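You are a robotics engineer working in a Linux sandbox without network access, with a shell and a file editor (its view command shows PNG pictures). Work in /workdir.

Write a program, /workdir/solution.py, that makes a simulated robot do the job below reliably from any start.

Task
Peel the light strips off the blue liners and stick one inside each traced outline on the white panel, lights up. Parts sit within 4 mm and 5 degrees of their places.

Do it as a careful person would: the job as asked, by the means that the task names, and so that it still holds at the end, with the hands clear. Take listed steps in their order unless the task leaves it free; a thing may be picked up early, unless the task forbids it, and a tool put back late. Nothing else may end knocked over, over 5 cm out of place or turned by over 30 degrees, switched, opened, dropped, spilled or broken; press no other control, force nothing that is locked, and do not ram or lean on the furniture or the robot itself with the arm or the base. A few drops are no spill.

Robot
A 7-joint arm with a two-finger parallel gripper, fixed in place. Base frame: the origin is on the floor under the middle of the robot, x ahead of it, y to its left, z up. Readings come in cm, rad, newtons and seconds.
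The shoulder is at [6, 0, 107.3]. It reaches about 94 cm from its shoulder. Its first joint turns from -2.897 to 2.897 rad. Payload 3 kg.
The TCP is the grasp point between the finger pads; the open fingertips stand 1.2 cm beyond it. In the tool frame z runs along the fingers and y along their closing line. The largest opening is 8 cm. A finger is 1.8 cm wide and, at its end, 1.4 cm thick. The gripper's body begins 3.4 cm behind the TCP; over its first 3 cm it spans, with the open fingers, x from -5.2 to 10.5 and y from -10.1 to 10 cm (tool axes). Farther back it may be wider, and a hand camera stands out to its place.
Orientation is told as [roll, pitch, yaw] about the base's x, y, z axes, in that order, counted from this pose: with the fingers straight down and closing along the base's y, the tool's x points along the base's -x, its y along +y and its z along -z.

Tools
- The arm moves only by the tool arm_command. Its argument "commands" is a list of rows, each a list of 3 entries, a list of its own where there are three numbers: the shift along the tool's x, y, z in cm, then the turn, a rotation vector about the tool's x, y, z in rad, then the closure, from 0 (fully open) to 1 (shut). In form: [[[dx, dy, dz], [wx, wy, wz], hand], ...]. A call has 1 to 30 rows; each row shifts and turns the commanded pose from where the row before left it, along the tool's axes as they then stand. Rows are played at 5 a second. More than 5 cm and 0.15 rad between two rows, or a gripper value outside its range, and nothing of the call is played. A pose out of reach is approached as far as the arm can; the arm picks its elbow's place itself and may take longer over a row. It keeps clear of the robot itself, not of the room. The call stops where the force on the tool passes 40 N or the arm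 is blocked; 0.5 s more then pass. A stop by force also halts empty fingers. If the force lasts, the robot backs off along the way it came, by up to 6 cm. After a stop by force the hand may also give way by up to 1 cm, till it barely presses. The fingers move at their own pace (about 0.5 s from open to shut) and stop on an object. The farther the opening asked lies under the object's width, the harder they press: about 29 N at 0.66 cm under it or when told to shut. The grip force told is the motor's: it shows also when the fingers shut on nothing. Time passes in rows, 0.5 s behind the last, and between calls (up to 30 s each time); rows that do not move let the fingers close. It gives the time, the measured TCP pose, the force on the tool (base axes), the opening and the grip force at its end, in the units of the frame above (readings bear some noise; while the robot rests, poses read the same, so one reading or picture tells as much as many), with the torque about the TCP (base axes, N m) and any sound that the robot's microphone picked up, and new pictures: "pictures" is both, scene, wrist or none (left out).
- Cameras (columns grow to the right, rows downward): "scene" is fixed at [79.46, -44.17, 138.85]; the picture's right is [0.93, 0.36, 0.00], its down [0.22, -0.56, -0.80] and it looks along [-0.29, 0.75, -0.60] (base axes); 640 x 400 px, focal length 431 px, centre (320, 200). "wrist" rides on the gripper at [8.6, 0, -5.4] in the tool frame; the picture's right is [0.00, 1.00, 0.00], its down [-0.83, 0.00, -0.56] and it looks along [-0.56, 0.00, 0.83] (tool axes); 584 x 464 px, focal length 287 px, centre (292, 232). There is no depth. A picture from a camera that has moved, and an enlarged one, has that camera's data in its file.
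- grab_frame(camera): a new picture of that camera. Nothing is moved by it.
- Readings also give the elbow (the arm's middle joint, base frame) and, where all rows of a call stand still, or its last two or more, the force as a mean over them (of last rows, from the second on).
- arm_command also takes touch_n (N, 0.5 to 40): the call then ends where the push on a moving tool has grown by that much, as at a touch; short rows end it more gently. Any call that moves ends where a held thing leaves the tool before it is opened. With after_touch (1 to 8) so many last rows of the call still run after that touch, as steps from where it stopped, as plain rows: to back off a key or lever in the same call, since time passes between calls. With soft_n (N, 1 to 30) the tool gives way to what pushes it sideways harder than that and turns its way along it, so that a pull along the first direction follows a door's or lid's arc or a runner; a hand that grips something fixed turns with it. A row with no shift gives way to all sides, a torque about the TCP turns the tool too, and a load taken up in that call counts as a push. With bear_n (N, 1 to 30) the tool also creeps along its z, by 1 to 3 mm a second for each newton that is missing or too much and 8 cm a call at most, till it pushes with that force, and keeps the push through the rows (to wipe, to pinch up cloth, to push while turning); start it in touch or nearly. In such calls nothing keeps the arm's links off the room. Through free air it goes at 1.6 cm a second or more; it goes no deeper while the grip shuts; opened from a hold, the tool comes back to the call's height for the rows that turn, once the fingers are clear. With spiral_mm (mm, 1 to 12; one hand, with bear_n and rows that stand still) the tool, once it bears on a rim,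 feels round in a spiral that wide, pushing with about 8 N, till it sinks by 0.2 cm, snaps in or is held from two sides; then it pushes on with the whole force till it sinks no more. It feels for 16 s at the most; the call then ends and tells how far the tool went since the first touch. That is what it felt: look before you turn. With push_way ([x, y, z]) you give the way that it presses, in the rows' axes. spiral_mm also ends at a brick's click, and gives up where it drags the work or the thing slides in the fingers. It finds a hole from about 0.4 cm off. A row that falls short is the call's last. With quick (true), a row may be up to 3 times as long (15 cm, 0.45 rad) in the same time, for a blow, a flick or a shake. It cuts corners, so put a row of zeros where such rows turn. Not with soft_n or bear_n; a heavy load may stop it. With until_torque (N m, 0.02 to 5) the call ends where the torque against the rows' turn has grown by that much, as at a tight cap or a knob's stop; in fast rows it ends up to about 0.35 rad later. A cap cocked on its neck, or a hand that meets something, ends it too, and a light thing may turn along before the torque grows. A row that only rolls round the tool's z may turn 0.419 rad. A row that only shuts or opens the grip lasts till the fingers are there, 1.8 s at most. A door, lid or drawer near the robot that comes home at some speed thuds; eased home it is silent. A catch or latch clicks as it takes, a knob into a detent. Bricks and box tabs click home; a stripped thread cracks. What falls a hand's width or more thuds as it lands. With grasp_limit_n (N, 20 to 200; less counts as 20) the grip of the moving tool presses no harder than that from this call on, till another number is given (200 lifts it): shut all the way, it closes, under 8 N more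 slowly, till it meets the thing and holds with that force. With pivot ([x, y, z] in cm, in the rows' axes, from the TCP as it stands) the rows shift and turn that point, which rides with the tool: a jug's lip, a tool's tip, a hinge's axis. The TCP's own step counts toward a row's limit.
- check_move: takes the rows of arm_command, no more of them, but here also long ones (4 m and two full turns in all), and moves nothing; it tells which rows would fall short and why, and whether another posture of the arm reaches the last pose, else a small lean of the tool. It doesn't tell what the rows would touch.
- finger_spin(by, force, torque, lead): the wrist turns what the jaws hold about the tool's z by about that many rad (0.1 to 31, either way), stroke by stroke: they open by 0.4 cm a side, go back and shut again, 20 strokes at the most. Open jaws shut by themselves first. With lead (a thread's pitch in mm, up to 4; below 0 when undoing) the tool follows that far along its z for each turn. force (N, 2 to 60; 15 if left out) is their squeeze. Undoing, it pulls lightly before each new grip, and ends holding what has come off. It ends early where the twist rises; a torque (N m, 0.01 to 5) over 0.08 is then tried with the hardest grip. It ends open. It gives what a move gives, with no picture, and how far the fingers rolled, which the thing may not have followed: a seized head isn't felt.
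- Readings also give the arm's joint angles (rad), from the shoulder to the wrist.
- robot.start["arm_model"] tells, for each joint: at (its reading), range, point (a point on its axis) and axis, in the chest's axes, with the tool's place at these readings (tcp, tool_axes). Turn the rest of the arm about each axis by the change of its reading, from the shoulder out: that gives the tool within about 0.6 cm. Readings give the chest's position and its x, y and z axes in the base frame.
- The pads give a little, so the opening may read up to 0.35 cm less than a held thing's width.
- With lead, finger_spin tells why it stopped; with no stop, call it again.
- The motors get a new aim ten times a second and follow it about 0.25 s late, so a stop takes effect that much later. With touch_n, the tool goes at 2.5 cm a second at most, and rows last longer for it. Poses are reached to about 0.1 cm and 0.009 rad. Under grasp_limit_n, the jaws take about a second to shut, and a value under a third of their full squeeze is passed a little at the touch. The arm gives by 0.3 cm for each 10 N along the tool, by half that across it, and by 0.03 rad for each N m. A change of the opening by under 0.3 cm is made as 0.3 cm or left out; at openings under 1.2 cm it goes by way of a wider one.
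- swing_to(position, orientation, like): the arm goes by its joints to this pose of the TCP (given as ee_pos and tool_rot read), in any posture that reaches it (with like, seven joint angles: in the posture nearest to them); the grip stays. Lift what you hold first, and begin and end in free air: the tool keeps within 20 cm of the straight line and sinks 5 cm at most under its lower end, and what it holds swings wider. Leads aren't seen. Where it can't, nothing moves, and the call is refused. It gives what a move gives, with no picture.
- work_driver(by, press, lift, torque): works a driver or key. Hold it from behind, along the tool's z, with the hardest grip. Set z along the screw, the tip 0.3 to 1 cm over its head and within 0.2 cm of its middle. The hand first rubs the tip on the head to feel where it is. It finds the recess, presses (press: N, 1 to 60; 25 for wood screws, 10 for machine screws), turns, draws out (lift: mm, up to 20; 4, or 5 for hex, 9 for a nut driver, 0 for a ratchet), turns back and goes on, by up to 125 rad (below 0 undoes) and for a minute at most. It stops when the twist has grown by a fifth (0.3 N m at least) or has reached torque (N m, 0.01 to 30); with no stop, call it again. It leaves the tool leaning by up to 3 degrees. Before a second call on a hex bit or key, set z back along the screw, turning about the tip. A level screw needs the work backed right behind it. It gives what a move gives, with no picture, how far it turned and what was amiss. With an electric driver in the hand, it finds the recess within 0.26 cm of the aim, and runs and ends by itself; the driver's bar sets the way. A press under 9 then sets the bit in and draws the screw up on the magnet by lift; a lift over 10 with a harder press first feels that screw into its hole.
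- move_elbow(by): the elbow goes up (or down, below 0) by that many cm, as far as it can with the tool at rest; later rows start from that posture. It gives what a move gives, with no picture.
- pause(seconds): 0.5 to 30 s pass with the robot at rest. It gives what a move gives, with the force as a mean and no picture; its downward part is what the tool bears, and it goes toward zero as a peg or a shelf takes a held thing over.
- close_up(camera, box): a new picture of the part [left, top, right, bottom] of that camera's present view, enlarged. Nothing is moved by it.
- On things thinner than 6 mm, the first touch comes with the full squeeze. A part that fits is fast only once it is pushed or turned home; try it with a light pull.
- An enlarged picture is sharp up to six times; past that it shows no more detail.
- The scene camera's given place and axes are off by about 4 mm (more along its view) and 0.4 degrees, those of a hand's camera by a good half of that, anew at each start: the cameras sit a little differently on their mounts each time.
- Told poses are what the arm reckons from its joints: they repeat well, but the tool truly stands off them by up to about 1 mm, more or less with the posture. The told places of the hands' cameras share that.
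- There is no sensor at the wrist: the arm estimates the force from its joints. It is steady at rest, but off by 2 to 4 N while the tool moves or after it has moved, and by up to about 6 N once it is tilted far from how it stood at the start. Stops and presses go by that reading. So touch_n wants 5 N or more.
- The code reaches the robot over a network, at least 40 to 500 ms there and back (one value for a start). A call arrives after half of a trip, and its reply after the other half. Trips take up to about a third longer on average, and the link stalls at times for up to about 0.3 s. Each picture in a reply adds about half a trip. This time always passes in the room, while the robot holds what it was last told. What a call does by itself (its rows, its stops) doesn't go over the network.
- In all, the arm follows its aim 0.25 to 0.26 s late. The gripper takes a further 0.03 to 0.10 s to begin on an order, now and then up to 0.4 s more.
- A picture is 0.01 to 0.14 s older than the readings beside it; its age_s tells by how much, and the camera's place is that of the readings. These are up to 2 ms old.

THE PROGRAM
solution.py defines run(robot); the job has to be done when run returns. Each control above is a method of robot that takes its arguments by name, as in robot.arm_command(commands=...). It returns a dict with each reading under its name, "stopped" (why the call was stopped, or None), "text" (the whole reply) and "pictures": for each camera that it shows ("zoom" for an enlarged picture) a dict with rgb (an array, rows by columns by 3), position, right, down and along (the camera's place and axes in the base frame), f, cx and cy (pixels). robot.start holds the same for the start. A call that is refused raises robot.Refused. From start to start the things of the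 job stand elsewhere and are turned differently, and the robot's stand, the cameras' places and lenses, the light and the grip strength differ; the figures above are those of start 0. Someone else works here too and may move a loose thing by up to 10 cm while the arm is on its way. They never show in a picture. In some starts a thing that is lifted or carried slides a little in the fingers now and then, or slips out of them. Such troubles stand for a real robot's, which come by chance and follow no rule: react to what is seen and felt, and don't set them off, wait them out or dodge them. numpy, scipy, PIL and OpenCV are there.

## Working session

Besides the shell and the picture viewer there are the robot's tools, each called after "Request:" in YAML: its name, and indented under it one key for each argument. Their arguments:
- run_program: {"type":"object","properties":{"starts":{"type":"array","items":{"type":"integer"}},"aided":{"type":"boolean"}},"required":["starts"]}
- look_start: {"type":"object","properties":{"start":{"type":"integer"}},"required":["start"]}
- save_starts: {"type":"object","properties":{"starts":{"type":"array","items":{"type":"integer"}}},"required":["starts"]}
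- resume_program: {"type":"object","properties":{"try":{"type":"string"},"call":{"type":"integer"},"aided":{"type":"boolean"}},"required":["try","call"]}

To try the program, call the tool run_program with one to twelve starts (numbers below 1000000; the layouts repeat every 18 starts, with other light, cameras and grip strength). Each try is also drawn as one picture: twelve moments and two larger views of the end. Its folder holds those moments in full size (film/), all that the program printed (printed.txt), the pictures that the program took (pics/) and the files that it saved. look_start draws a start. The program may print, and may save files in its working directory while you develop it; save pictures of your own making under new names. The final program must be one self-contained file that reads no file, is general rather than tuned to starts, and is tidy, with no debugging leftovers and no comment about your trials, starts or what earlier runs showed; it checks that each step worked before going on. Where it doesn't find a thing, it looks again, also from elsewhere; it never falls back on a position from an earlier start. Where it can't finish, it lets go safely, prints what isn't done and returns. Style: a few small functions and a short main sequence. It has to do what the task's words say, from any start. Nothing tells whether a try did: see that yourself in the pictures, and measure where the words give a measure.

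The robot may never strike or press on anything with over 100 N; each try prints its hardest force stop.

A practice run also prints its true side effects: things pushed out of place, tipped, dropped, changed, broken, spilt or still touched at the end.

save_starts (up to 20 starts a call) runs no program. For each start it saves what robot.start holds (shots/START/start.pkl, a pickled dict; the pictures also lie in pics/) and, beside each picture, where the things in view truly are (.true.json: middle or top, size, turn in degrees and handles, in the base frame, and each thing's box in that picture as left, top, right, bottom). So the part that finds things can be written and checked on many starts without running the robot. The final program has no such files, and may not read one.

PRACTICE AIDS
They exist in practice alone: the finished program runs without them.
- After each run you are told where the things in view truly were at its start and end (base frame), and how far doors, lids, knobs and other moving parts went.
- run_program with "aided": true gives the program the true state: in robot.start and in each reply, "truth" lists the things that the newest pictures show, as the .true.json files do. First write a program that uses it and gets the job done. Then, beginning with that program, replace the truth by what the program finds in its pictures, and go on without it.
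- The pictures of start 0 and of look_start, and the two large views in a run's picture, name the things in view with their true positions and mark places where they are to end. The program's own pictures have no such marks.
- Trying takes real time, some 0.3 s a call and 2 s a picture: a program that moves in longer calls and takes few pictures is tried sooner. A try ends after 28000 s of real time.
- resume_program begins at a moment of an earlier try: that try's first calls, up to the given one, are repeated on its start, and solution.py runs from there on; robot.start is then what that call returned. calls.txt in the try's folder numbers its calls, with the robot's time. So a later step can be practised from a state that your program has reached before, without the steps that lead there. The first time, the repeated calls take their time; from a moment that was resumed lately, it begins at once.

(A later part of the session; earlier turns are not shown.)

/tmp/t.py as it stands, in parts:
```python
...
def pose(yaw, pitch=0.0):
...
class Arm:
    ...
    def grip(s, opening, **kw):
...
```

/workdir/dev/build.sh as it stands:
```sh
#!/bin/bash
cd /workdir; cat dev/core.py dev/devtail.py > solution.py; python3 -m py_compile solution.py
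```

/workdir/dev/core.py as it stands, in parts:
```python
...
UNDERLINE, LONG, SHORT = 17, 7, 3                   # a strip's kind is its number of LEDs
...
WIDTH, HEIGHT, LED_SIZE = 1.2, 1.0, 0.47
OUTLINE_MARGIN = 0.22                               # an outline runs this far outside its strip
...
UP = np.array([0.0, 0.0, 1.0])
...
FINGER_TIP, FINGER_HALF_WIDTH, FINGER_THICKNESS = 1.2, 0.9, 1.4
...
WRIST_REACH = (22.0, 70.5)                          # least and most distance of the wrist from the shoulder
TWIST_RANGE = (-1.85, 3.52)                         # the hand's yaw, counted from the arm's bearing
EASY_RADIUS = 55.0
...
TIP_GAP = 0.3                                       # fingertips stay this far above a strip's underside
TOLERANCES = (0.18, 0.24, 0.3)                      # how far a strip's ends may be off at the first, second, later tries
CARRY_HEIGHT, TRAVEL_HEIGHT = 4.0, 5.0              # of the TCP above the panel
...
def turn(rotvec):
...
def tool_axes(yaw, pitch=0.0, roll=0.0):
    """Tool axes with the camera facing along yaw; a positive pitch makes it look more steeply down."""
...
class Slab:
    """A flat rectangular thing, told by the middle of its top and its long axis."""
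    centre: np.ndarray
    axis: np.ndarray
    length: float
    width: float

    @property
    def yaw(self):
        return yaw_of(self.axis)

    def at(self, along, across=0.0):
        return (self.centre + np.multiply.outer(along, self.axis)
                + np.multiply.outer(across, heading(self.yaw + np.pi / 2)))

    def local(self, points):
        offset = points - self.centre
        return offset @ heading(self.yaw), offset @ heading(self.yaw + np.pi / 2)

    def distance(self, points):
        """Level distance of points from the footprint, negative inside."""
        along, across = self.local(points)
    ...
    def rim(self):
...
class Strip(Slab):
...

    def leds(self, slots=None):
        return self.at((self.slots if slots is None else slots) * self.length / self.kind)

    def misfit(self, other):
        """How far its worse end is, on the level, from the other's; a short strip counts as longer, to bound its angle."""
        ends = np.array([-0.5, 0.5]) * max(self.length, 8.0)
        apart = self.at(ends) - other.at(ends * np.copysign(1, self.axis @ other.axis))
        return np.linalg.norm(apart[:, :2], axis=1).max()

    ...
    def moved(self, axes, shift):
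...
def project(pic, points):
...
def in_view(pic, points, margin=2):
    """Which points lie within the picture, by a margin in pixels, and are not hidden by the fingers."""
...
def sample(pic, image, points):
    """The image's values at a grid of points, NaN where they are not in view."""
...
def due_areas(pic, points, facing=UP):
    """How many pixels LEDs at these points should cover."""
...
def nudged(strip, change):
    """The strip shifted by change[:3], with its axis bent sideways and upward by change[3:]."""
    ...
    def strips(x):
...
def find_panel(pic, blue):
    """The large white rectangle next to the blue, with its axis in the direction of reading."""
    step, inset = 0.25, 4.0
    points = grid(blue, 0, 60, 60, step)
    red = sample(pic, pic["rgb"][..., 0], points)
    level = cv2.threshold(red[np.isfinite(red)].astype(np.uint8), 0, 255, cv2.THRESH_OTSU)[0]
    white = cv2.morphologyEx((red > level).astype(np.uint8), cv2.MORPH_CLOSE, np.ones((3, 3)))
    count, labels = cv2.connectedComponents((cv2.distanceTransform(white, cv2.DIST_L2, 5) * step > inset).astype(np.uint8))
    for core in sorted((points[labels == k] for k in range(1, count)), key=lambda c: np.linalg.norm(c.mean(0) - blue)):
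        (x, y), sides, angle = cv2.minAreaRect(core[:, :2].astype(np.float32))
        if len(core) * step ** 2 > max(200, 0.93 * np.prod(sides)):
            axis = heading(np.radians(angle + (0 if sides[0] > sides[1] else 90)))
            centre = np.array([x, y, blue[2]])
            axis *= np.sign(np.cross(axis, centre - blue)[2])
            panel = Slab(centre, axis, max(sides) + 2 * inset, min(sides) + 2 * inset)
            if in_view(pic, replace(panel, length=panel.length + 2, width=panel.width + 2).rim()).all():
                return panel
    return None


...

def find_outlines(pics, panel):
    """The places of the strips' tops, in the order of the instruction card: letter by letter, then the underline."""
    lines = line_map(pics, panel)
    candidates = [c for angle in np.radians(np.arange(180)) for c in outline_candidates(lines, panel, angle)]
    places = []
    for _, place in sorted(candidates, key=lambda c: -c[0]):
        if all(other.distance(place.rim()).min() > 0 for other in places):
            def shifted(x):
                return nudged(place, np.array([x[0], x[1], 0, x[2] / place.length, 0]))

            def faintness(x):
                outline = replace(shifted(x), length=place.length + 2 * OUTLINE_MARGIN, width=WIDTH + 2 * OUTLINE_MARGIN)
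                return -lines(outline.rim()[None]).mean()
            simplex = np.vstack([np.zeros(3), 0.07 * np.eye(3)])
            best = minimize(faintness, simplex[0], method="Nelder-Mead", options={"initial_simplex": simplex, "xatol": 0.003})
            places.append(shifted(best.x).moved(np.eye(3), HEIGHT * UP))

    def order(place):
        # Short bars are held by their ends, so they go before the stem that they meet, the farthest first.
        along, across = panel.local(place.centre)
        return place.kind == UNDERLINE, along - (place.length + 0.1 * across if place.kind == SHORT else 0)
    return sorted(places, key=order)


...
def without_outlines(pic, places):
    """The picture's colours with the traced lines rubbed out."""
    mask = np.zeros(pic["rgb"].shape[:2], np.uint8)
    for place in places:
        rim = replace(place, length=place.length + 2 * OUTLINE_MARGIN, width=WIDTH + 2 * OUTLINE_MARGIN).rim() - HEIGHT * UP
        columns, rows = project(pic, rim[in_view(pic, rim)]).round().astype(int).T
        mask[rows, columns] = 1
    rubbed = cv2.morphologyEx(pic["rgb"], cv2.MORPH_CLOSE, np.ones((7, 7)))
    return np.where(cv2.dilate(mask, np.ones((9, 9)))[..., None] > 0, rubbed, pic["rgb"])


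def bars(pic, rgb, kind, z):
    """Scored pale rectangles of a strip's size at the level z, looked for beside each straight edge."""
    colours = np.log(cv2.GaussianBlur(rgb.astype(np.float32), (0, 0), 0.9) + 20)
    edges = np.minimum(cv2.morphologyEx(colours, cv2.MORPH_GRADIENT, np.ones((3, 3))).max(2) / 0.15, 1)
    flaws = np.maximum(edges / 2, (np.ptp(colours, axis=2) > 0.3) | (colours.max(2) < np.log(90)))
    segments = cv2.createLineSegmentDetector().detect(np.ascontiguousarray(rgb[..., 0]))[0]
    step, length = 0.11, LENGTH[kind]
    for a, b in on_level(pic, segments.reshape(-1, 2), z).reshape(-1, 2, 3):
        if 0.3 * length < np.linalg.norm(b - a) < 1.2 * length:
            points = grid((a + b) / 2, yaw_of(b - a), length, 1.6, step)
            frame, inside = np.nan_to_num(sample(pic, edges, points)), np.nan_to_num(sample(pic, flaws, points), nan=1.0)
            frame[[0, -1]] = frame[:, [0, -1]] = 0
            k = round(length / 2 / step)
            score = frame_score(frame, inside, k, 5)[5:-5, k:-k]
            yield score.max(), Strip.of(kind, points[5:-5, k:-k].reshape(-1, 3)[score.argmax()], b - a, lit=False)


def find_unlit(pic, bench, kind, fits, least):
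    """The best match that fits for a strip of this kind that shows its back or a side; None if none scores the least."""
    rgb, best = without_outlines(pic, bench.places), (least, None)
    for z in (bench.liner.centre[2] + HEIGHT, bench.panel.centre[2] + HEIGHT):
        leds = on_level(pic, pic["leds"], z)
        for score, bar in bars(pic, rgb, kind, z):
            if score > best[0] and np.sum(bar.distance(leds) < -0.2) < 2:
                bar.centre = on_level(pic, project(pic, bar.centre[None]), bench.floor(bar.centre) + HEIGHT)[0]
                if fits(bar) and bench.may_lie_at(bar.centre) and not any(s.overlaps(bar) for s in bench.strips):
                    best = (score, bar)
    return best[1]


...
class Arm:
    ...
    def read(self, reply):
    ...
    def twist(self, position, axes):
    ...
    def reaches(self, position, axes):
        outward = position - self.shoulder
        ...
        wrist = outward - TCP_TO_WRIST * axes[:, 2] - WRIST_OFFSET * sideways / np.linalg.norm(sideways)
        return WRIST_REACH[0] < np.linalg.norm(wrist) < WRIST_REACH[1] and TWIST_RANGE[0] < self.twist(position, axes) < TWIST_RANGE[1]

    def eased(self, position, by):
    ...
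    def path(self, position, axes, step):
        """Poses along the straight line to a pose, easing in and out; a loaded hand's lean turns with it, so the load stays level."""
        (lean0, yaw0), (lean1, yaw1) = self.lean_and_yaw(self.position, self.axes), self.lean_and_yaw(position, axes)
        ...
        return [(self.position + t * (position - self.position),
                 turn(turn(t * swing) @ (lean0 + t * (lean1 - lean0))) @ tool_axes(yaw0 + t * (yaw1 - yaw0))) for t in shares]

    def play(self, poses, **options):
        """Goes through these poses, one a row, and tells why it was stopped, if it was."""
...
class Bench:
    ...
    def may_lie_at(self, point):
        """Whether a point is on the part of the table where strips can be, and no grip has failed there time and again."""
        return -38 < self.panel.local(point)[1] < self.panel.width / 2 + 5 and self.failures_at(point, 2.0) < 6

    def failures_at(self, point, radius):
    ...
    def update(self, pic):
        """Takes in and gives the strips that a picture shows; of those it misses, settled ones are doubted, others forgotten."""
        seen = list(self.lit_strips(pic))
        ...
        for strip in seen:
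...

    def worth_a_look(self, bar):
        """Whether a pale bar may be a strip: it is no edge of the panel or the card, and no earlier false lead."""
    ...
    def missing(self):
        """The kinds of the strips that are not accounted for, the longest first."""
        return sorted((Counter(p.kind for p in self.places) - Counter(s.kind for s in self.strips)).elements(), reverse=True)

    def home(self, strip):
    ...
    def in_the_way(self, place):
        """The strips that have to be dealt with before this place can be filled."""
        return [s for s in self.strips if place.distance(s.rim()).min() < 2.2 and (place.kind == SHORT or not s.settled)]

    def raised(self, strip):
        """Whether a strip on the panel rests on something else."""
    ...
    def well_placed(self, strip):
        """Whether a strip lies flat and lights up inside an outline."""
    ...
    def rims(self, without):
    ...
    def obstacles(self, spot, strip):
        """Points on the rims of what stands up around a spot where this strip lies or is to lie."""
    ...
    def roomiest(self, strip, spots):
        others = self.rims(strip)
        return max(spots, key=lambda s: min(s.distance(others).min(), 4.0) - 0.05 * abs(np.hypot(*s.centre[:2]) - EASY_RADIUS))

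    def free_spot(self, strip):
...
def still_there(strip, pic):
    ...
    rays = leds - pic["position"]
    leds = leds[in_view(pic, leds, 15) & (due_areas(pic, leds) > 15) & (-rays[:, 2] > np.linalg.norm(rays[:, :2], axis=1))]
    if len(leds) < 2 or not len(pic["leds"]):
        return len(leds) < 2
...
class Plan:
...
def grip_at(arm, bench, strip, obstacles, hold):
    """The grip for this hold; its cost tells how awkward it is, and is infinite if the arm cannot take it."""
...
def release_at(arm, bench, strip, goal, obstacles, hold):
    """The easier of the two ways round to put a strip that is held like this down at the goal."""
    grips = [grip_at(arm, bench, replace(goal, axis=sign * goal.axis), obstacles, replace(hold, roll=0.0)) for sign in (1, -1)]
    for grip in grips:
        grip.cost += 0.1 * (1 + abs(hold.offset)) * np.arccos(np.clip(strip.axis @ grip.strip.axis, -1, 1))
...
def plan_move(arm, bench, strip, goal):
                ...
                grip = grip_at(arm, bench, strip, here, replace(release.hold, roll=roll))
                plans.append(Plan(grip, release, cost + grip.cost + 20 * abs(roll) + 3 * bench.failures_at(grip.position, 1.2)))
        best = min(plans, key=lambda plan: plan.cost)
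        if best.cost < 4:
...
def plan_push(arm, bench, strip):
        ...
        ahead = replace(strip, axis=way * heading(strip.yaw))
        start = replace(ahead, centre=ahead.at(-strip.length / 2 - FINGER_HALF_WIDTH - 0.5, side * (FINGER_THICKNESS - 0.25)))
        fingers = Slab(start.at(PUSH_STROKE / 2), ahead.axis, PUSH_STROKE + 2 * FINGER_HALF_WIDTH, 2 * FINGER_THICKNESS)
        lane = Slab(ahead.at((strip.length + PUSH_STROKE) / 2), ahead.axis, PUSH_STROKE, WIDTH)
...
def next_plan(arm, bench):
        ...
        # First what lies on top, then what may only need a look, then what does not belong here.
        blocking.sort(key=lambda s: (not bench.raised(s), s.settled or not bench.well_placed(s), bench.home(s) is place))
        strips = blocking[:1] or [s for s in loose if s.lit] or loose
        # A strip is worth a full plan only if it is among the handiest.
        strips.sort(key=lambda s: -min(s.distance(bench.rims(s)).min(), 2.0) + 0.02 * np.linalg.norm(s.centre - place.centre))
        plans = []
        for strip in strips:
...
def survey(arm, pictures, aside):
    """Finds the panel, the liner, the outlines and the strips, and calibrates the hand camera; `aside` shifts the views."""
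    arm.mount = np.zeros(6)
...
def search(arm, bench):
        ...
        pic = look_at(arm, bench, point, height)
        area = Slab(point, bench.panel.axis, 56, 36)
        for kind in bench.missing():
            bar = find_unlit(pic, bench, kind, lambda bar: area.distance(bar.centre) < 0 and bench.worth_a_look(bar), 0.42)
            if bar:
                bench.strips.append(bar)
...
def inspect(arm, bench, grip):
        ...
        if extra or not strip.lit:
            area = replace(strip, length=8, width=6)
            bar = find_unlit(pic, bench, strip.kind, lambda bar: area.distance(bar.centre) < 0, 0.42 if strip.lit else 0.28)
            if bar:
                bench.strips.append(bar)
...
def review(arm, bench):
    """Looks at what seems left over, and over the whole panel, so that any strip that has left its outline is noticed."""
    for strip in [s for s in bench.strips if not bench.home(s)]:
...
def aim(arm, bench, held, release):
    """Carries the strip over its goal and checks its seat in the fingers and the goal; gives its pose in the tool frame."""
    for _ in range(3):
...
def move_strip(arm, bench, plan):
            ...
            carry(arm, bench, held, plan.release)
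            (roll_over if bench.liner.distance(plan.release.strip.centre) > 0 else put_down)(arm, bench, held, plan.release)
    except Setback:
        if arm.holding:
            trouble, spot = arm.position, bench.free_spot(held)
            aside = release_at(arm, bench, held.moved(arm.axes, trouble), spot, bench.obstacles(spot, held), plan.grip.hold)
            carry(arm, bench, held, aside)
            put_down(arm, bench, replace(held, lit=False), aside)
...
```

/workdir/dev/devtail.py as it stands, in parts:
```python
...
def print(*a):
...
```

```bash
cd /workdir && python3 - <<'E'
p='dev/core.py'; s=open(p).read()
def sub(a,b):
    global s
    assert s.count(a)==1,(s.count(a),a)
    s=s.replace(a,b)
sub("# how far a strip's ends may be off at the first, second, later tries","# how far a strip's ends may be off: first, second, later tries")
sub('''"""How far its worse end is, on the level, from the other's; a short strip counts as longer, to bound its angle."""''',
    '''"""How far its worse end is from the other's, on the level; a short one counts as longer, to bound its angle."""''')
sub('''    count, labels = cv2.connectedComponents((cv2.distanceTransform(white, cv2.DIST_L2, 5) * step > inset).astype(np.uint8))
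''','''    deep = cv2.distanceTransform(white, cv2.DIST_L2, 5) * step > inset
    count, labels = cv2.connectedComponents(deep.astype(np.uint8))
''')
sub('''    def leds(self, slots=None):
''','''    @property
    def outline(self):
        """Points on a line traced around it, at the level of its top."""
        return replace(self, length=self.length + 2 * OUTLINE_MARGIN, width=WIDTH + 2 * OUTLINE_MARGIN).rim()

    def leds(self, slots=None):
''')
sub('''def find_outlines(pics, panel):''','''def fit_outline(lines, rough):
    """The place near a rough one whose outline lies best on the drawn lines."""
    def shifted(x):
        return nudged(rough, np.array([x[0], x[1], 0, x[2] / rough.length, 0]))

    simplex = np.vstack([np.zeros(3), 0.07 * np.eye(3)])
    best = minimize(lambda x: -lines(shifted(x).outline[None]).mean(), simplex[0], method="Nelder-Mead",
                    options={"initial_simplex": simplex, "xatol": 0.003})
    return shifted(best.x)


def find_outlines(pics, panel):''')
sub('''            def shifted(x):
                return nudged(place, np.array([x[0], x[1], 0, x[2] / place.length, 0]))

            def faintness(x):
                outline = replace(shifted(x), length=place.length + 2 * OUTLINE_MARGIN, width=WIDTH + 2 * OUTLINE_MARGIN)
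                return -lines(outline.rim()[None]).mean()
            simplex = np.vstack([np.zeros(3), 0.07 * np.eye(3)])
            best = minimize(faintness, simplex[0], method="Nelder-Mead", options={"initial_simplex": simplex, "xatol": 0.003})
            places.append(shifted(best.x).moved(np.eye(3), HEIGHT * UP))
''','''            places.append(fit_outline(lines, place).moved(np.eye(3), HEIGHT * UP))
''')
sub('''        rim = replace(place, length=place.length + 2 * OUTLINE_MARGIN, width=WIDTH + 2 * OUTLINE_MARGIN).rim() - HEIGHT * UP
        columns, rows = project(pic, rim[in_view(pic, rim)]).round().astype(int).T
''','''        line = place.outline - HEIGHT * UP
        columns, rows = project(pic, line[in_view(pic, line)]).round().astype(int).T
''')
sub('''            frame, inside = np.nan_to_num(sample(pic, edges, points)), np.nan_to_num(sample(pic, flaws, points), nan=1.0)
''','''            frame = np.nan_to_num(sample(pic, edges, points))
            inside = np.nan_to_num(sample(pic, flaws, points), nan=1.0)
''')
sub('''"""The best match that fits for a strip of this kind that shows its back or a side; None if none scores the least."""''',
    '''"""The best fitting match for a strip of this kind that shows its back or a side; None if all score too low."""''')
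sub('''        return WRIST_REACH[0] < np.linalg.norm(wrist) < WRIST_REACH[1] and TWIST_RANGE[0] < self.twist(position, axes) < TWIST_RANGE[1]
''','''        return (WRIST_REACH[0] < np.linalg.norm(wrist) < WRIST_REACH[1]
                and TWIST_RANGE[0] < self.twist(position, axes) < TWIST_RANGE[1])
''')
sub('''"""Poses along the straight line to a pose, easing in and out; a loaded hand's lean turns with it, so the load stays level."""''',
    '''"""Poses along the straight line to a pose, easing in and out; a load stays level while the hand turns."""''')
sub('''                 turn(turn(t * swing) @ (lean0 + t * (lean1 - lean0))) @ tool_axes(yaw0 + t * (yaw1 - yaw0))) for t in shares]
''','''                 turn(turn(t * swing) @ (lean0 + t * (lean1 - lean0))) @ tool_axes(yaw0 + t * (yaw1 - yaw0)))
                for t in shares]
''')
sub('''"""Whether a point is on the part of the table where strips can be, and no grip has failed there time and again."""''',
    '''"""Whether a point is on the part of the table where strips can be, and grips have not kept failing there."""''')
sub('''"""Takes in and gives the strips that a picture shows; of those it misses, settled ones are doubted, others forgotten."""''',
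    '''"""Notes and gives the strips that a picture shows; missing ones are doubted if settled, else forgotten."""''')
sub('''        return sorted((Counter(p.kind for p in self.places) - Counter(s.kind for s in self.strips)).elements(), reverse=True)
''','''        lacking = Counter(p.kind for p in self.places) - Counter(s.kind for s in self.strips)
        return sorted(lacking.elements(), reverse=True)
''')
sub('''        return [s for s in self.strips if place.distance(s.rim()).min() < 2.2 and (place.kind == SHORT or not s.settled)]
''','''        near = [s for s in self.strips if place.distance(s.rim()).min() < 2.2]
        return [s for s in near if place.kind == SHORT or not s.settled]
''')
sub('''        return max(spots, key=lambda s: min(s.distance(others).min(), 4.0) - 0.05 * abs(np.hypot(*s.centre[:2]) - EASY_RADIUS))
''','''
        def merit(spot):
            return min(spot.distance(others).min(), 4.0) - 0.05 * abs(np.hypot(*spot.centre[:2]) - EASY_RADIUS)
        return max(spots, key=merit)
''')
sub('''    leds = leds[in_view(pic, leds, 15) & (due_areas(pic, leds) > 15) & (-rays[:, 2] > np.linalg.norm(rays[:, :2], axis=1))]
''','''    from_above = -rays[:, 2] > np.linalg.norm(rays[:, :2], axis=1)
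    leds = leds[from_above & in_view(pic, leds, 15) & (due_areas(pic, leds) > 15)]
''')
sub('''    grips = [grip_at(arm, bench, replace(goal, axis=sign * goal.axis), obstacles, replace(hold, roll=0.0)) for sign in (1, -1)]
''','''    hold = replace(hold, roll=0.0)
    grips = [grip_at(arm, bench, replace(goal, axis=sign * goal.axis), obstacles, hold) for sign in (1, -1)]
''')
sub('''                plans.append(Plan(grip, release, cost + grip.cost + 20 * abs(roll) + 3 * bench.failures_at(grip.position, 1.2)))
''','''                risk = 20 * abs(roll) + 3 * bench.failures_at(grip.position, 1.2)
                plans.append(Plan(grip, release, cost + grip.cost + risk))
''')
sub('''        start = replace(ahead, centre=ahead.at(-strip.length / 2 - FINGER_HALF_WIDTH - 0.5, side * (FINGER_THICKNESS - 0.25)))
''','''        behind = ahead.at(-strip.length / 2 - FINGER_HALF_WIDTH - 0.5, side * (FINGER_THICKNESS - 0.25))
        start = replace(ahead, centre=behind)
''')
sub('''        blocking.sort(key=lambda s: (not bench.raised(s), s.settled or not bench.well_placed(s), bench.home(s) is place))
''','''        blocking.sort(key=lambda s: (not bench.raised(s), s.settled or not bench.well_placed(s),
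                                     bench.home(s) is place))
''')
sub('''        strips.sort(key=lambda s: -min(s.distance(bench.rims(s)).min(), 2.0) + 0.02 * np.linalg.norm(s.centre - place.centre))
''','''        strips.sort(key=lambda s: 0.02 * np.linalg.norm(s.centre - place.centre)
                    - min(s.distance(bench.rims(s)).min(), 2.0))
''')
sub('''"""Finds the panel, the liner, the outlines and the strips, and calibrates the hand camera; `aside` shifts the views."""''',
    '''"""Calibrates the hand camera and finds the panel, liner, outlines and strips; `aside` shifts the views."""''')
sub('''        area = Slab(point, bench.panel.axis, 56, 36)
        for kind in bench.missing():
            bar = find_unlit(pic, bench, kind, lambda bar: area.distance(bar.centre) < 0 and bench.worth_a_look(bar), 0.42)
''','''        area = Slab(point, bench.panel.axis, 56, 36)
        for kind in bench.missing():
            bar = find_unlit(pic, bench, kind, lambda b: area.distance(b.centre) < 0 and bench.worth_a_look(b), 0.42)
''')
sub('''            area = replace(strip, length=8, width=6)
            bar = find_unlit(pic, bench, strip.kind, lambda bar: area.distance(bar.centre) < 0, 0.42 if strip.lit else 0.28)
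''','''            area, least = replace(strip, length=8, width=6), 0.42 if strip.lit else 0.28
            bar = find_unlit(pic, bench, strip.kind, lambda b: area.distance(b.centre) < 0, least)
''')
sub('''"""Looks at what seems left over, and over the whole panel, so that any strip that has left its outline is noticed."""''',
    '''"""Looks at what seems left over, and over the whole panel, to notice any strip that has left its outline."""''')
sub('''"""Carries the strip over its goal and checks its seat in the fingers and the goal; gives its pose in the tool frame."""''',
    '''"""Carries the strip over its goal, checks its seat in the fingers and the goal; gives its tool-frame pose."""''')
sub('''            (roll_over if bench.liner.distance(plan.release.strip.centre) > 0 else put_down)(arm, bench, held, plan.release)
''','''            finish = roll_over if bench.liner.distance(plan.release.strip.centre) > 0 else put_down
            finish(arm, bench, held, plan.release)
''')
sub('''            aside = release_at(arm, bench, held.moved(arm.axes, trouble), spot, bench.obstacles(spot, held), plan.grip.hold)
''','''            in_hand = held.moved(arm.axes, trouble)
            aside = release_at(arm, bench, in_hand, spot, bench.obstacles(spot, held), plan.grip.hold)
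''')
open(p,'w').write(s)
E
awk 'length>120{print FNR": "$0}' dev/core.py; python3 - <<'E'
import ast,builtins,re
src=open('/workdir/dev/core.py').read(); t=ast.parse(src)
defs=[n.name for n in ast.walk(t) if isinstance(n,(ast.FunctionDef,ast.ClassDef))]
for n in t.body:
    if isinstance(n,ast.Assign):
        defs+= [x.id for tg in n.targets for x in ast.walk(tg) if isinstance(x,ast.Name)]
    if isinstance(n,(ast.Import,ast.ImportFrom)): defs+=[a.asname or a.name for a in n.names]
print("unused:",[d for d in defs if len(re.findall(r'\b'+d+r'\b',src))<2])
E
bash dev/build.sh
```

```text
unused: ['run', '__init__']
```

Request:
run_program:
  starts: [57,58,59,60,62,65,66,67,71,72,46,51]
  aided: true

```text
start 57: the program ran to its end; ended at 431 s after 339 calls; force stops 0; side effects: none; picture: runs/025_start57/film.png
truly, at the start (base frame, cm): long light strip middle [15.9, 57.1, 74.8], turned -70.0 degrees; long light strip middle [48.2, 16.7, 74.8], turned 8.0 degrees; long light strip middle [24.5, 45.7, 74.8], turned 45.0 degrees; long light strip middle [36.4, 33.9, 74.8], turned 45.0 degrees; long light strip middle [33.4, 36.2, 74.8], turned -139.0 degrees; long light strip middle [68.5, 18.2, 74.5], turned 72.0 degrees; long light strip middle [30.5, 39.8, 74.8], turned 45.0 degrees; long light strip middle [40.0, 27.9, 74.8], turned 170.0 degrees; long light strip middle [27.5, 42.8, 74.8], turned 45.0 degrees; short light strip middle [8.1, 55.5, 74.5], turned -85.0 degrees; short light strip middle [48.8, 25.9, 74.8], turned -146.0 degrees; short light strip middle [22.6, 48.4, 74.8], turned -149.0 degrees; underline light strip middle [64.5, 23.5, 74.8], turned 45.0 degrees
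truly, at the end (base frame, cm): long light strip middle [30.9, 68.4, 75.5], turned -119.0 degrees; long light strip middle [45.2, 54.0, 75.5], turned 45.0 degrees; long light strip middle [58.9, 40.5, 75.5], turned 45.0 degrees; long light strip middle [52.0, 47.3, 75.5], turned 77.0 degrees; long light strip middle [40.6, 58.7, 75.5], turned -151.0 degrees; long light strip middle [48.7, 50.5, 75.5], turned 45.0 degrees; long light strip middle [37.5, 61.9, 75.5], turned 61.0 degrees; long light strip middle [55.3, 44.0, 75.5], turned -135.0 degrees; long light strip middle [34.2, 65.1, 75.5], turned 29.0 degrees; short light strip middle [64.8, 41.5, 75.5], turned -45.0 degrees; short light strip middle [61.4, 38.0, 75.5], turned 135.0 degrees; short light strip middle [57.7, 34.5, 75.5], turned 135.0 degrees; underline light strip middle [39.5, 45.9, 75.5], turned 135.0 degrees
13 of 13 outlines hold their strips.

start 58: the program ran to its end; ended at 497 s after 355 calls; force stops 0; side effects: none; picture: runs/025_start58/film.png
truly, at the start (base frame, cm): long light strip middle [19.3, 51.3, 74.7], turned 130.0 degrees; long light strip middle [56.9, 9.3, 74.5], turned 49.0 degrees; long light strip middle [31.6, 38.7, 74.8], turned 45.0 degrees; long light strip middle [43.5, 26.8, 74.8], turned 45.0 degrees; long light strip middle [25.7, 44.6, 74.8], turned 45.0 degrees; long light strip middle [50.9, 20.1, 74.8], turned 16.0 degrees; long light strip middle [39.6, 19.1, 74.5], turned -37.0 degrees; long light strip middle [46.5, 23.8, 74.8], turned 45.0 degrees; long light strip middle [33.8, 31.1, 74.8], turned 25.0 degrees; short light strip middle [25.5, 39.9, 74.8], turned 28.0 degrees; short light strip middle [66.4, 16.7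, 74.7], turned -172.0 degrees; short light strip middle [40.5, 29.8, 74.8], turned 45.0 degrees; underline light strip middle [71.6, 16.4, 74.8], turned 45.0 degrees
truly, at the end (base frame, cm): long light strip middle [38.0, 61.2, 75.5], turned 61.0 degrees; long light strip middle [62.3, 36.9, 75.5], turned 45.0 degrees; long light strip middle [41.3, 58.0, 75.5], turned 29.0 degrees; long light strip middle [47.8, 51.6, 75.5], turned 30.0 degrees; long light strip middle [65.9, 33.4, 75.5], turned 45.0 degrees; long light strip middle [52.4, 47.0, 75.5], turned 45.0 degrees; long light strip middle [59.1, 40.2, 75.5], turned 77.0 degrees; long light strip middle [55.9, 43.4, 75.5], turned 45.0 degrees; long light strip middle [44.5, 54.8, 75.5], turned 61.0 degrees; short light strip middle [71.8, 34.4, 75.5], turned -45.0 degrees; short light strip middle [65.0, 27.4, 75.5], turned 135.0 degrees; short light strip middle [68.4, 30.9, 75.5], turned -45.0 degrees; underline light strip middle [46.7, 38.8, 75.5], turned -45.0 degrees
13 of 13 outlines hold their strips.

start 59: the program ran to its end; ended at 436 s after 339 calls; force stops 0; side effects: none; picture: runs/025_start59/film.png
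truly, at the start (base frame, cm): long light strip middle [9.7, 50.1, 74.5], turned -116.0 degrees; long light strip middle [42.4, 20.9, 74.8], turned 45.0 degrees; long light strip middle [20.6, 31.0, 74.5], turned 138.0 degrees; long light strip middle [32.5, 26.7, 74.8], turned -7.0 degrees; long light strip middle [18.6, 44.6, 74.8], turned 45.0 degrees; long light strip middle [48.3, 14.9, 74.8], turned 45.0 degrees; long light strip middle [30.3, 34.2, 74.8], turned -137.0 degrees; long light strip middle [39.4, 23.8, 74.8], turned 45.0 degrees; long light strip middle [27.5, 35.7, 74.8], turned 45.0 degrees; short light strip middle [18.7, 39.8, 74.8], turned -118.0 degrees; short light strip middle [59.4, 17.5, 74.6], turned 28.0 degrees; short light strip middle [53.6, 13.9, 74.7], turned 157.0 degrees; underline light strip middle [69.7, 10.9, 74.7], turned -168.0 degrees
truly, at the end (base frame, cm): long light strip middle [31.0, 61.3, 75.5], turned -119.0 degrees; long light strip middle [37.4, 54.8, 75.5], turned 61.0 degrees; long light strip middle [34.2, 58.0, 75.5], turned 29.0 degrees; long light strip middle [52.1, 40.1, 75.5], turned 77.0 degrees; long light strip middle [40.7, 51.6, 75.5], turned 29.0 degrees; long light strip middle [45.3, 47.0, 75.5], turned 45.0 degrees; long light strip middle [55.2, 36.9, 75.5], turned -135.0 degrees; long light strip middle [48.8, 43.4, 75.5], turned 45.0 degrees; long light strip middle [58.8, 33.4, 75.5], turned 45.0 degrees; short light strip middle [61.3, 30.9, 75.5], turned 136.0 degrees; short light strip middle [57.9, 27.5, 75.5], turned 136.0 degrees; short light strip middle [64.9, 34.3, 75.5], turned 136.0 degrees; underline light strip middle [39.5, 38.8, 75.5], turned 135.0 degrees
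13 of 13 outlines hold their strips.

start 60: the program ran to its end; ended at 429 s after 338 calls; force stops 0; side effects: none; picture: runs/025_start60/film.png
truly, at the start (base frame, cm): long light strip middle [10.7, 41.2, 74.5], turned -49.0 degrees; long light strip middle [48.6, 3.3, 74.5], turned -50.0 degrees; long light strip middle [28.1, 35.1, 74.8], turned 45.0 degrees; long light strip middle [39.9, 23.3, 74.8], turned 45.0 degrees; long light strip middle [13.3, 51.2, 74.5], turned 45.0 degrees; long light strip middle [53.3, 10.9, 74.8], turned 46.0 degrees; long light strip middle [34.0, 29.2, 74.8], turned 45.0 degrees; long light strip middle [24.2, 36.3, 74.8], turned 51.0 degrees; long light strip middle [31.0, 32.2, 74.8], turned 45.0 degrees; short light strip middle [16.3, 49.1, 74.5], turned -112.0 degrees; short light strip middle [36.4, 14.8, 74.5], turned -30.0 degrees; short light strip middle [50.6, 16.7, 74.8], turned 110.0 degrees; underline light strip middle [73.9, 16.3, 74.8], turned 29.0 degrees
truly, at the end (base frame, cm): long light strip middle [58.7, 33.4, 75.5], turned -135.0 degrees; long light strip middle [52.4, 39.9, 75.5], turned 45.0 degrees; long light strip middle [34.4, 57.8, 75.5], turned 61.0 degrees; long light strip middle [48.8, 43.4, 75.5], turned 45.0 degrees; long light strip middle [62.3, 29.9, 75.5], turned 45.0 degrees; long light strip middle [55.6, 36.6, 75.5], turned 77.0 degrees; long light strip middle [44.2, 47.9, 75.5], turned 29.0 degrees; long light strip middle [37.7, 54.5, 75.5], turned 30.0 degrees; long light strip middle [40.9, 51.3, 75.5], turned 61.0 degrees; short light strip middle [61.4, 23.9, 75.5], turned 135.0 degrees; short light strip middle [64.9, 27.3,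 75.5], turned -45.0 degrees; short light strip middle [68.3, 30.8, 75.5], turned 135.0 degrees; underline light strip middle [43.1, 35.2, 75.5], turned -45.0 degrees
13 of 13 outlines hold their strips.

start 62: the program ran to its end; ended at 502 s after 348 calls; force stops 0; side effects: none; picture: runs/025_start62/film.png
truly, at the start (base frame, cm): long light strip middle [19.4, 49.9, 74.5], turned -47.0 degrees; long light strip middle [49.4, 13.8, 74.8], turned 45.0 degrees; long light strip middle [31.6, 31.6, 74.8], turned 45.0 degrees; long light strip middle [27.7, 35.6, 74.8], turned 49.0 degrees; long light strip middle [25.7, 37.5, 74.8], turned 45.0 degrees; long light strip middle [56.1, 3.7, 74.8], turned 104.0 degrees; long light strip middle [37.5, 25.7, 74.8], turned 45.0 degrees; long light strip middle [46.5, 16.8, 74.8], turned 45.0 degrees; long light strip middle [34.6, 28.6, 74.8], turned 45.0 degrees; short light strip middle [15.1, 46.2, 74.5], turned 110.0 degrees; short light strip middle [52.4, 10.8, 74.8], turned 45.0 degrees; short light strip middle [23.8, 27.7, 74.5], turned 132.0 degrees; underline light strip middle [78.1, 5.4, 74.7], turned 101.0 degrees
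truly, at the end (base frame, cm): long light strip middle [38.0, 54.3, 75.5], turned -119.0 degrees; long light strip middle [55.8, 36.4, 75.5], turned 45.0 degrees; long light strip middle [41.2, 51.0, 75.5], turned 29.0 degrees; long light strip middle [65.9, 26.4, 75.5], turned 45.0 degrees; long light strip middle [62.4, 30.0, 75.5], turned -135.0 degrees; long light strip middle [59.1, 33.2, 75.5], turned 77.0 degrees; long light strip middle [47.7, 44.5, 75.5], turned 30.0 degrees; long light strip middle [52.3, 39.9, 75.5], turned 45.0 degrees; long light strip middle [44.5, 47.8, 75.5], turned 61.0 degrees; short light strip middle [65.0, 20.3, 75.5], turned -45.0 degrees; short light strip middle [68.3, 23.8, 75.5], turned -45.0 degrees; short light strip middle [71.9, 27.3, 75.5], turned 135.0 degrees; underline light strip middle [46.5, 31.8, 75.5], turned 135.0 degrees
13 of 13 outlines hold their strips.

start 65: the program ran to its end; ended at 436 s after 338 calls; force stops 0; side effects: none; picture: runs/025_start65/film.png
truly, at the start (base frame, cm): long light strip middle [21.3, 58.1, 74.5], turned 15.0 degrees; long light strip middle [82.5, 13.9, 74.5], turned -91.0 degrees; long light strip middle [34.0, 49.9, 74.8], turned -74.0 degrees; long light strip middle [48.1, 32.2, 74.8], turned -129.0 degrees; long light strip middle [21.2, 43.7, 74.5], turned -44.0 degrees; long light strip middle [59.4, 13.4, 74.8], turned -91.0 degrees; long light strip middle [41.1, 36.3, 74.8], turned 45.0 degrees; long light strip middle [50.0, 27.4, 74.8], turned 45.0 degrees; long light strip middle [38.1, 39.3, 74.8], turned 45.0 degrees; short light strip middle [27.6, 47.5, 74.8], turned -26.0 degrees; short light strip middle [58.2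, 24.3, 74.8], turned -61.0 degrees; short light strip middle [44.0, 34.4, 74.8], turned 61.0 degrees; underline light strip middle [75.1, 20.0, 74.8], turned 45.0 degrees
truly, at the end (base frame, cm): long light strip middle [41.5, 64.8, 75.5], turned 61.0 degrees; long light strip middle [88.7, 15.3, 74.5], turned -90.0 degrees; long light strip middle [55.8, 50.6, 75.5], turned -136.0 degrees; long light strip middle [51.1, 55.1, 75.5], turned -150.0 degrees; long light strip middle [44.8, 61.6, 75.5], turned -151.0 degrees; long light strip middle [48.0, 58.3, 75.5], turned -119.0 degrees; long light strip middle [59.4, 46.9, 75.5], turned 45.0 degrees; long light strip middle [62.7, 43.7, 75.5], turned 77.0 degrees; long light strip middle [65.9, 40.5, 75.5], turned 45.0 degrees; short light strip middle [75.4, 37.9, 75.5], turned -45.0 degrees; short light strip middle [71.9, 34.5, 75.5], turned -45.0 degrees; short light strip middle [68.4, 30.9, 75.5], turned -45.0 degrees; underline light strip middle [50.1, 42.3, 75.5], turned -45.0 degrees
the fingers did not find the strip; looking again
Not done: the long outline at [69.4 37. ] holds no well placed strip.
Not done: the long strip at [88.7 15.3] is left over.
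12 of 13 outlines hold their strips.

start 66: the program ran to its end; ended at 563 s after 410 calls; force stops 0; side effects: none; picture: runs/025_start66/film.png
truly, at the start (base frame, cm): long light strip middle [28.2, 54.4, 74.7], turned 121.0 degrees; long light strip middle [63.5, 8.2, 74.5], turned 61.0 degrees; long light strip middle [38.0, 41.4, 74.8], turned 50.0 degrees; long light strip middle [50.6, 26.8, 74.8], turned 45.0 degrees; long light strip middle [32.9, 42.5, 74.8], turned -125.0 degrees; long light strip middle [59.9, 14.4, 74.8], turned -122.0 degrees; long light strip middle [57.8, 23.2, 74.8], turned 36.0 degrees; long light strip middle [53.5, 23.8, 74.8], turned 45.0 degrees; long light strip middle [41.6, 35.7, 74.8], turned 45.0 degrees; short light strip middle [21.1, 48.0, 74.5], turned 17.0 degrees; short light strip middle [41.3, 26.5, 74.8], turned 57.0 degrees; short light strip middle [50.3, 34.3, 74.8], turned -43.0 degrees; underline light strip middle [82.9, 19.5, 74.8], turned -145.0 degrees
truly, at the end (base frame, cm): long light strip middle [45.0, 61.2, 75.5], turned 61.0 degrees; long light strip middle [62.8, 43.3, 75.5], turned 45.0 degrees; long light strip middle [66.2, 40.2, 75.5], turned 77.0 degrees; long light strip middle [54.8, 51.5, 75.5], turned 29.0 degrees; long light strip middle [48.2, 58.0, 75.5], turned -151.0 degrees; long light strip middle [59.4, 47.0, 75.5], turned -135.0 degrees; long light strip middle [69.4, 37.0, 75.5], turned 45.0 degrees; long light strip middle [73.0, 33.4, 75.5], turned 45.0 degrees; long light strip middle [51.6, 54.9, 75.5], turned 61.0 degrees; short light strip middle [72.0, 27.4, 75.5], turned -45.0 degrees; short light strip middle [75.5, 31.0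, 75.5], turned -45.0 degrees; short light strip middle [79.0, 34.4, 75.5], turned -45.0 degrees; underline light strip middle [53.7, 38.8, 75.5], turned 135.0 degrees
stopped in row 15: the held thing left the tool; the commanded pose is now the measured one; looking again
stopped in row 5: the held thing left the tool; the commanded pose is now the measured one; looking again
13 of 13 outlines hold their strips.

start 67: the program ran to its end; ended at 460 s after 335 calls; force stops 0; side effects: none; picture: runs/025_start67/film.png
truly, at the start (base frame, cm): long light strip middle [52.4, 25.8, 74.8], turned -45.0 degrees; long light strip middle [49.7, -15.2, 74.8], turned 0.0 degrees; long light strip middle [49.7, 10.0, 74.8], turned 0.0 degrees; long light strip middle [49.7, -6.8, 74.8], turned 0.0 degrees; long light strip middle [49.7, 18.4, 74.8], turned 0.0 degrees; long light strip middle [47.3, -35.2, 74.8], turned 97.0 degrees; long light strip middle [49.7, 1.6, 74.8], turned 0.0 degrees; long light strip middle [49.7, -11.0, 74.8], turned 0.0 degrees; long light strip middle [49.7, 5.8, 74.8], turned 0.0 degrees; short light strip middle [49.7, 14.2, 74.8], turned 0.0 degrees; short light strip middle [42.1, -22.6, 74.5], turned 83.0 degrees; short light strip middle [49.7, -2.6, 74.8], turned 0.0 degrees; underline light strip middle [70.3, -33.7, 74.8], turned 18.0 degrees
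truly, at the end (base frame, cm): long light strip middle [70.2, -17.9, 75.5], turned 0.0 degrees; long light strip middle [70.2, -8.4, 75.5], turned 32.0 degrees; long light strip middle [70.3, 16.9, 75.5], turned -16.0 degrees; long light strip middle [70.3, 1.2, 75.5], turned 0.0 degrees; long light strip middle [70.2, 21.4, 75.5], turned 16.0 degrees; long light strip middle [70.3, -13.0, 75.5], turned 180.0 degrees; long light strip middle [70.2, 7.7, 75.5], turned -16.0 degrees; long light strip middle [70.3, -3.8, 75.5], turned -1.0 degrees; long light strip middle [70.2, 12.3, 75.5], turned 16.0 degrees; short light strip middle [65.4, -21.5, 75.5], turned -90.0 degrees; short light strip middle [75.2, -21.4, 75.5], turned 90.0 degrees; short light strip middle [70.2, -21.5, 75.5], turned -90.0 degrees; underline light strip middle [60.3, -0.6, 75.5], turned 90.0 degrees
13 of 13 outlines hold their strips.

start 71: the program ran to its end; ended at 531 s after 390 calls; force stops 0; side effects: none; picture: runs/025_start71/film.png
truly, at the start (base frame, cm): long light strip middle [26.2, 44.1, 74.8], turned 45.0 degrees; long light strip middle [54.7, 15.6, 74.8], turned 74.0 degrees; long light strip middle [20.7, 50.3, 74.5], turned 58.0 degrees; long light strip middle [47.0, 23.3, 74.8], turned 45.0 degrees; long light strip middle [29.2, 41.1, 74.8], turned 45.0 degrees; long light strip middle [63.0, 10.1, 74.8], turned -108.0 degrees; long light strip middle [34.3, 32.5, 74.8], turned 50.0 degrees; long light strip middle [50.0, 20.3, 74.8], turned 45.0 degrees; long light strip middle [38.1, 32.2, 74.8], turned 45.0 degrees; short light strip middle [35.0, 39.5, 74.8], turned -150.0 degrees; short light strip middle [75.7, 7.5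, 74.7], turned 76.0 degrees; short light strip middle [44.1, 26.2, 74.8], turned 45.0 degrees; underline light strip middle [75.1, 12.9, 74.8], turned 45.0 degrees
truly, at the end (base frame, cm): long light strip middle [41.5, 57.8, 75.5], turned 61.0 degrees; long light strip middle [56.0, 43.4, 75.5], turned 45.0 degrees; long light strip middle [44.9, 54.6, 75.5], turned 29.0 degrees; long light strip middle [48.1, 51.3, 75.5], turned 61.0 degrees; long light strip middle [62.6, 36.7, 75.5], turned 77.0 degrees; long light strip middle [59.5, 39.9, 75.5], turned -135.0 degrees; long light strip middle [65.9, 33.5, 75.5], turned 45.0 degrees; long light strip middle [51.3, 48.0, 75.5], turned 30.0 degrees; long light strip middle [69.4, 29.8, 75.5], turned 45.0 degrees; short light strip middle [68.4, 23.9, 75.5], turned 135.0 degrees; short light strip middle [72.0, 27.5, 75.5], turned -45.0 degrees; short light strip middle [75.4, 30.9, 75.5], turned 135.0 degrees; underline light strip middle [50.1, 35.2, 75.5], turned -45.0 degrees
stopped in row 5: the held thing left the tool; the commanded pose is now the measured one; looking again
stopped in row 3: the held thing left the tool; the commanded pose is now the measured one; looking again
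13 of 13 outlines hold their strips.

start 72: the program ran to its end; ended at 518 s after 411 calls; force stops 0; side effects: none; picture: runs/025_start72/film.png
truly, at the start (base frame, cm): long light strip middle [29.8, 47.6, 74.8], turned 45.0 degrees; long light strip middle [57.3, 23.8, 74.8], turned 52.0 degrees; long light strip middle [25.9, 54.4, 74.7], turned 132.0 degrees; long light strip middle [39.7, 37.5, 74.8], turned 45.0 degrees; long light strip middle [49.1, 27.7, 74.8], turned 78.0 degrees; long light strip middle [57.1, 9.5, 74.5], turned -37.0 degrees; long light strip middle [45.5, 21.2, 74.5], turned -49.0 degrees; long light strip middle [61.1, 15.6, 74.8], turned -76.0 degrees; long light strip middle [35.6, 38.8, 74.8], turned -132.0 degrees; short light strip middle [23.5, 46.7, 74.7], turned -127.0 degrees; short light strip middle [81.2, 25.3, 74.5], turned 30.0 degrees; short light strip middle [73.7, 16.9, 74.7], turned -31.0 degrees; underline light strip middle [87.0, 14.9, 74.7], turned 71.0 degrees
truly, at the end (base frame, cm): long light strip middle [66.1, 40.2, 75.5], turned 77.0 degrees; long light strip middle [73.0, 33.5, 75.5], turned 45.0 degrees; long light strip middle [69.4, 36.9, 75.5], turned 45.0 degrees; long light strip middle [48.3, 58.1, 75.5], turned 29.0 degrees; long light strip middle [54.8, 51.6, 75.5], turned 29.0 degrees; long light strip middle [63.0, 43.4, 75.5], turned 45.0 degrees; long light strip middle [59.4, 46.9, 75.5], turned 45.0 degrees; long light strip middle [51.6, 54.9, 75.5], turned -119.0 degrees; long light strip middle [45.1, 61.3, 75.5], turned -119.0 degrees; short light strip middle [72.0, 27.5, 75.5], turned 135.0 degrees; short light strip middle [75.4, 30.9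, 75.5], turned -46.0 degrees; short light strip middle [79.0, 34.4, 75.5], turned -45.0 degrees; underline light strip middle [53.7, 38.8, 75.5], turned 135.0 degrees
the strip's lights are not seen between the fingers; looking again
13 of 13 outlines hold their strips.

start 46: the program ran to its end; ended at 615 s after 415 calls; force stops 0; side effects: none; picture: runs/025_start46/film.png
truly, at the start (base frame, cm): long light strip middle [22.3, 59.4, 74.5], turned 38.0 degrees; long light strip middle [67.7, 16.6, 74.8], turned 44.0 degrees; long light strip middle [38.7, 45.7, 74.8], turned 45.0 degrees; long light strip middle [50.6, 33.9, 74.8], turned 45.0 degrees; long light strip middle [30.0, 43.3, 74.5], turned 130.0 degrees; long light strip middle [59.5, 20.9, 74.8], turned 60.0 degrees; long light strip middle [26.3, 53.3, 74.8], turned 34.0 degrees; long light strip middle [53.5, 30.9, 74.8], turned 45.0 degrees; long light strip middle [40.0, 33.2, 74.5], turned -44.0 degrees; short light strip middle [33.8, 48.1, 74.8], turned -126.0 degrees; short light strip middle [63.8, 17.6, 74.7], turned 36.0 degrees; short light strip middle [47.6, 36.8, 74.8], turned 45.0 degrees; underline light strip middle [86.4, 26.9, 74.8], turned 72.0 degrees
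truly, at the end (base frame, cm): long light strip middle [66.2, 47.2, 75.5], turned 77.0 degrees; long light strip middle [73.0, 40.4, 75.5], turned 45.0 degrees; long light strip middle [45.1, 68.5, 75.5], turned 61.0 degrees; long light strip middle [51.6, 62.0, 75.5], turned 61.0 degrees; long light strip middle [62.9, 50.5, 75.5], turned 45.0 degrees; long light strip middle [69.4, 44.0, 75.5], turned 45.0 degrees; long light strip middle [48.4, 65.2, 75.5], turned 29.0 degrees; long light strip middle [54.9, 58.6, 75.5], turned 29.0 degrees; long light strip middle [59.5, 54.1, 75.5], turned 45.0 degrees; short light strip middle [72.0, 34.5, 75.5], turned 135.0 degrees; short light strip middle [79.0, 41.5, 75.5], turned -45.0 degrees; short light strip middle [75.5, 37.9, 75.5], turned -45.0 degrees; underline light strip middle [53.6, 45.8, 75.5], turned 135.0 degrees
stopped in row 3: the held thing left the tool; the commanded pose is now the measured one; looking again
the arm did not reach its aim; looking again
13 of 13 outlines hold their strips.

start 51: the program ran to its end; ended at 575 s after 415 calls; force stops 0; side effects: none; picture: runs/025_start51/film.png
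truly, at the start (base frame, cm): long light strip middle [29.8, 40.5, 74.8], turned 45.0 degrees; long light strip middle [59.9, 6.4, 74.8], turned 74.0 degrees; long light strip middle [36.0, 31.5, 74.8], turned -94.0 degrees; long light strip middle [50.6, 19.7, 74.8], turned 45.0 degrees; long light strip middle [26.4, 31.7, 74.5], turned 136.0 degrees; long light strip middle [64.8, -2.0, 74.5], turned -89.0 degrees; long light strip middle [44.6, 25.7, 74.8], turned 45.0 degrees; long light strip middle [53.5, 16.8, 74.8], turned 45.0 degrees; long light strip middle [45.0, 20.7, 74.8], turned 42.0 degrees; short light strip middle [27.9, 49.3, 74.5], turned -103.0 degrees; short light strip middle [78.9, 0.2, 74.5], turned -102.0 degrees; short light strip middle [35.0, 22.3, 74.5], turned 134.0 degrees; underline light strip middle [80.1, 13.5, 74.8], turned 44.0 degrees
truly, at the end (base frame, cm): long light strip middle [45.1, 54.3, 75.5], turned 61.0 degrees; long light strip middle [66.1, 33.2, 75.5], turned 77.0 degrees; long light strip middle [48.3, 51.0, 75.5], turned -151.0 degrees; long light strip middle [54.8, 44.5, 75.5], turned 30.0 degrees; long light strip middle [73.0, 26.5, 75.5], turned 45.0 degrees; long light strip middle [69.4, 29.9, 75.5], turned -135.0 degrees; long light strip middle [51.5, 47.8, 75.5], turned 61.0 degrees; long light strip middle [59.4, 40.0, 75.5], turned 45.0 degrees; long light strip middle [62.9, 36.4, 75.5], turned 45.0 degrees; short light strip middle [72.1, 20.3, 75.5], turned 135.0 degrees; short light strip middle [75.4, 23.9, 75.5], turned 135.0 degrees; short light strip middle [79.0, 27.4, 75.5], turned 135.0 degrees; underline light strip middle [53.7, 31.7, 75.5], turned -45.0 degrees
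stopped in row 11: the held thing left the tool; the commanded pose is now the measured one; looking again
13 of 13 outlines hold their strips.
```

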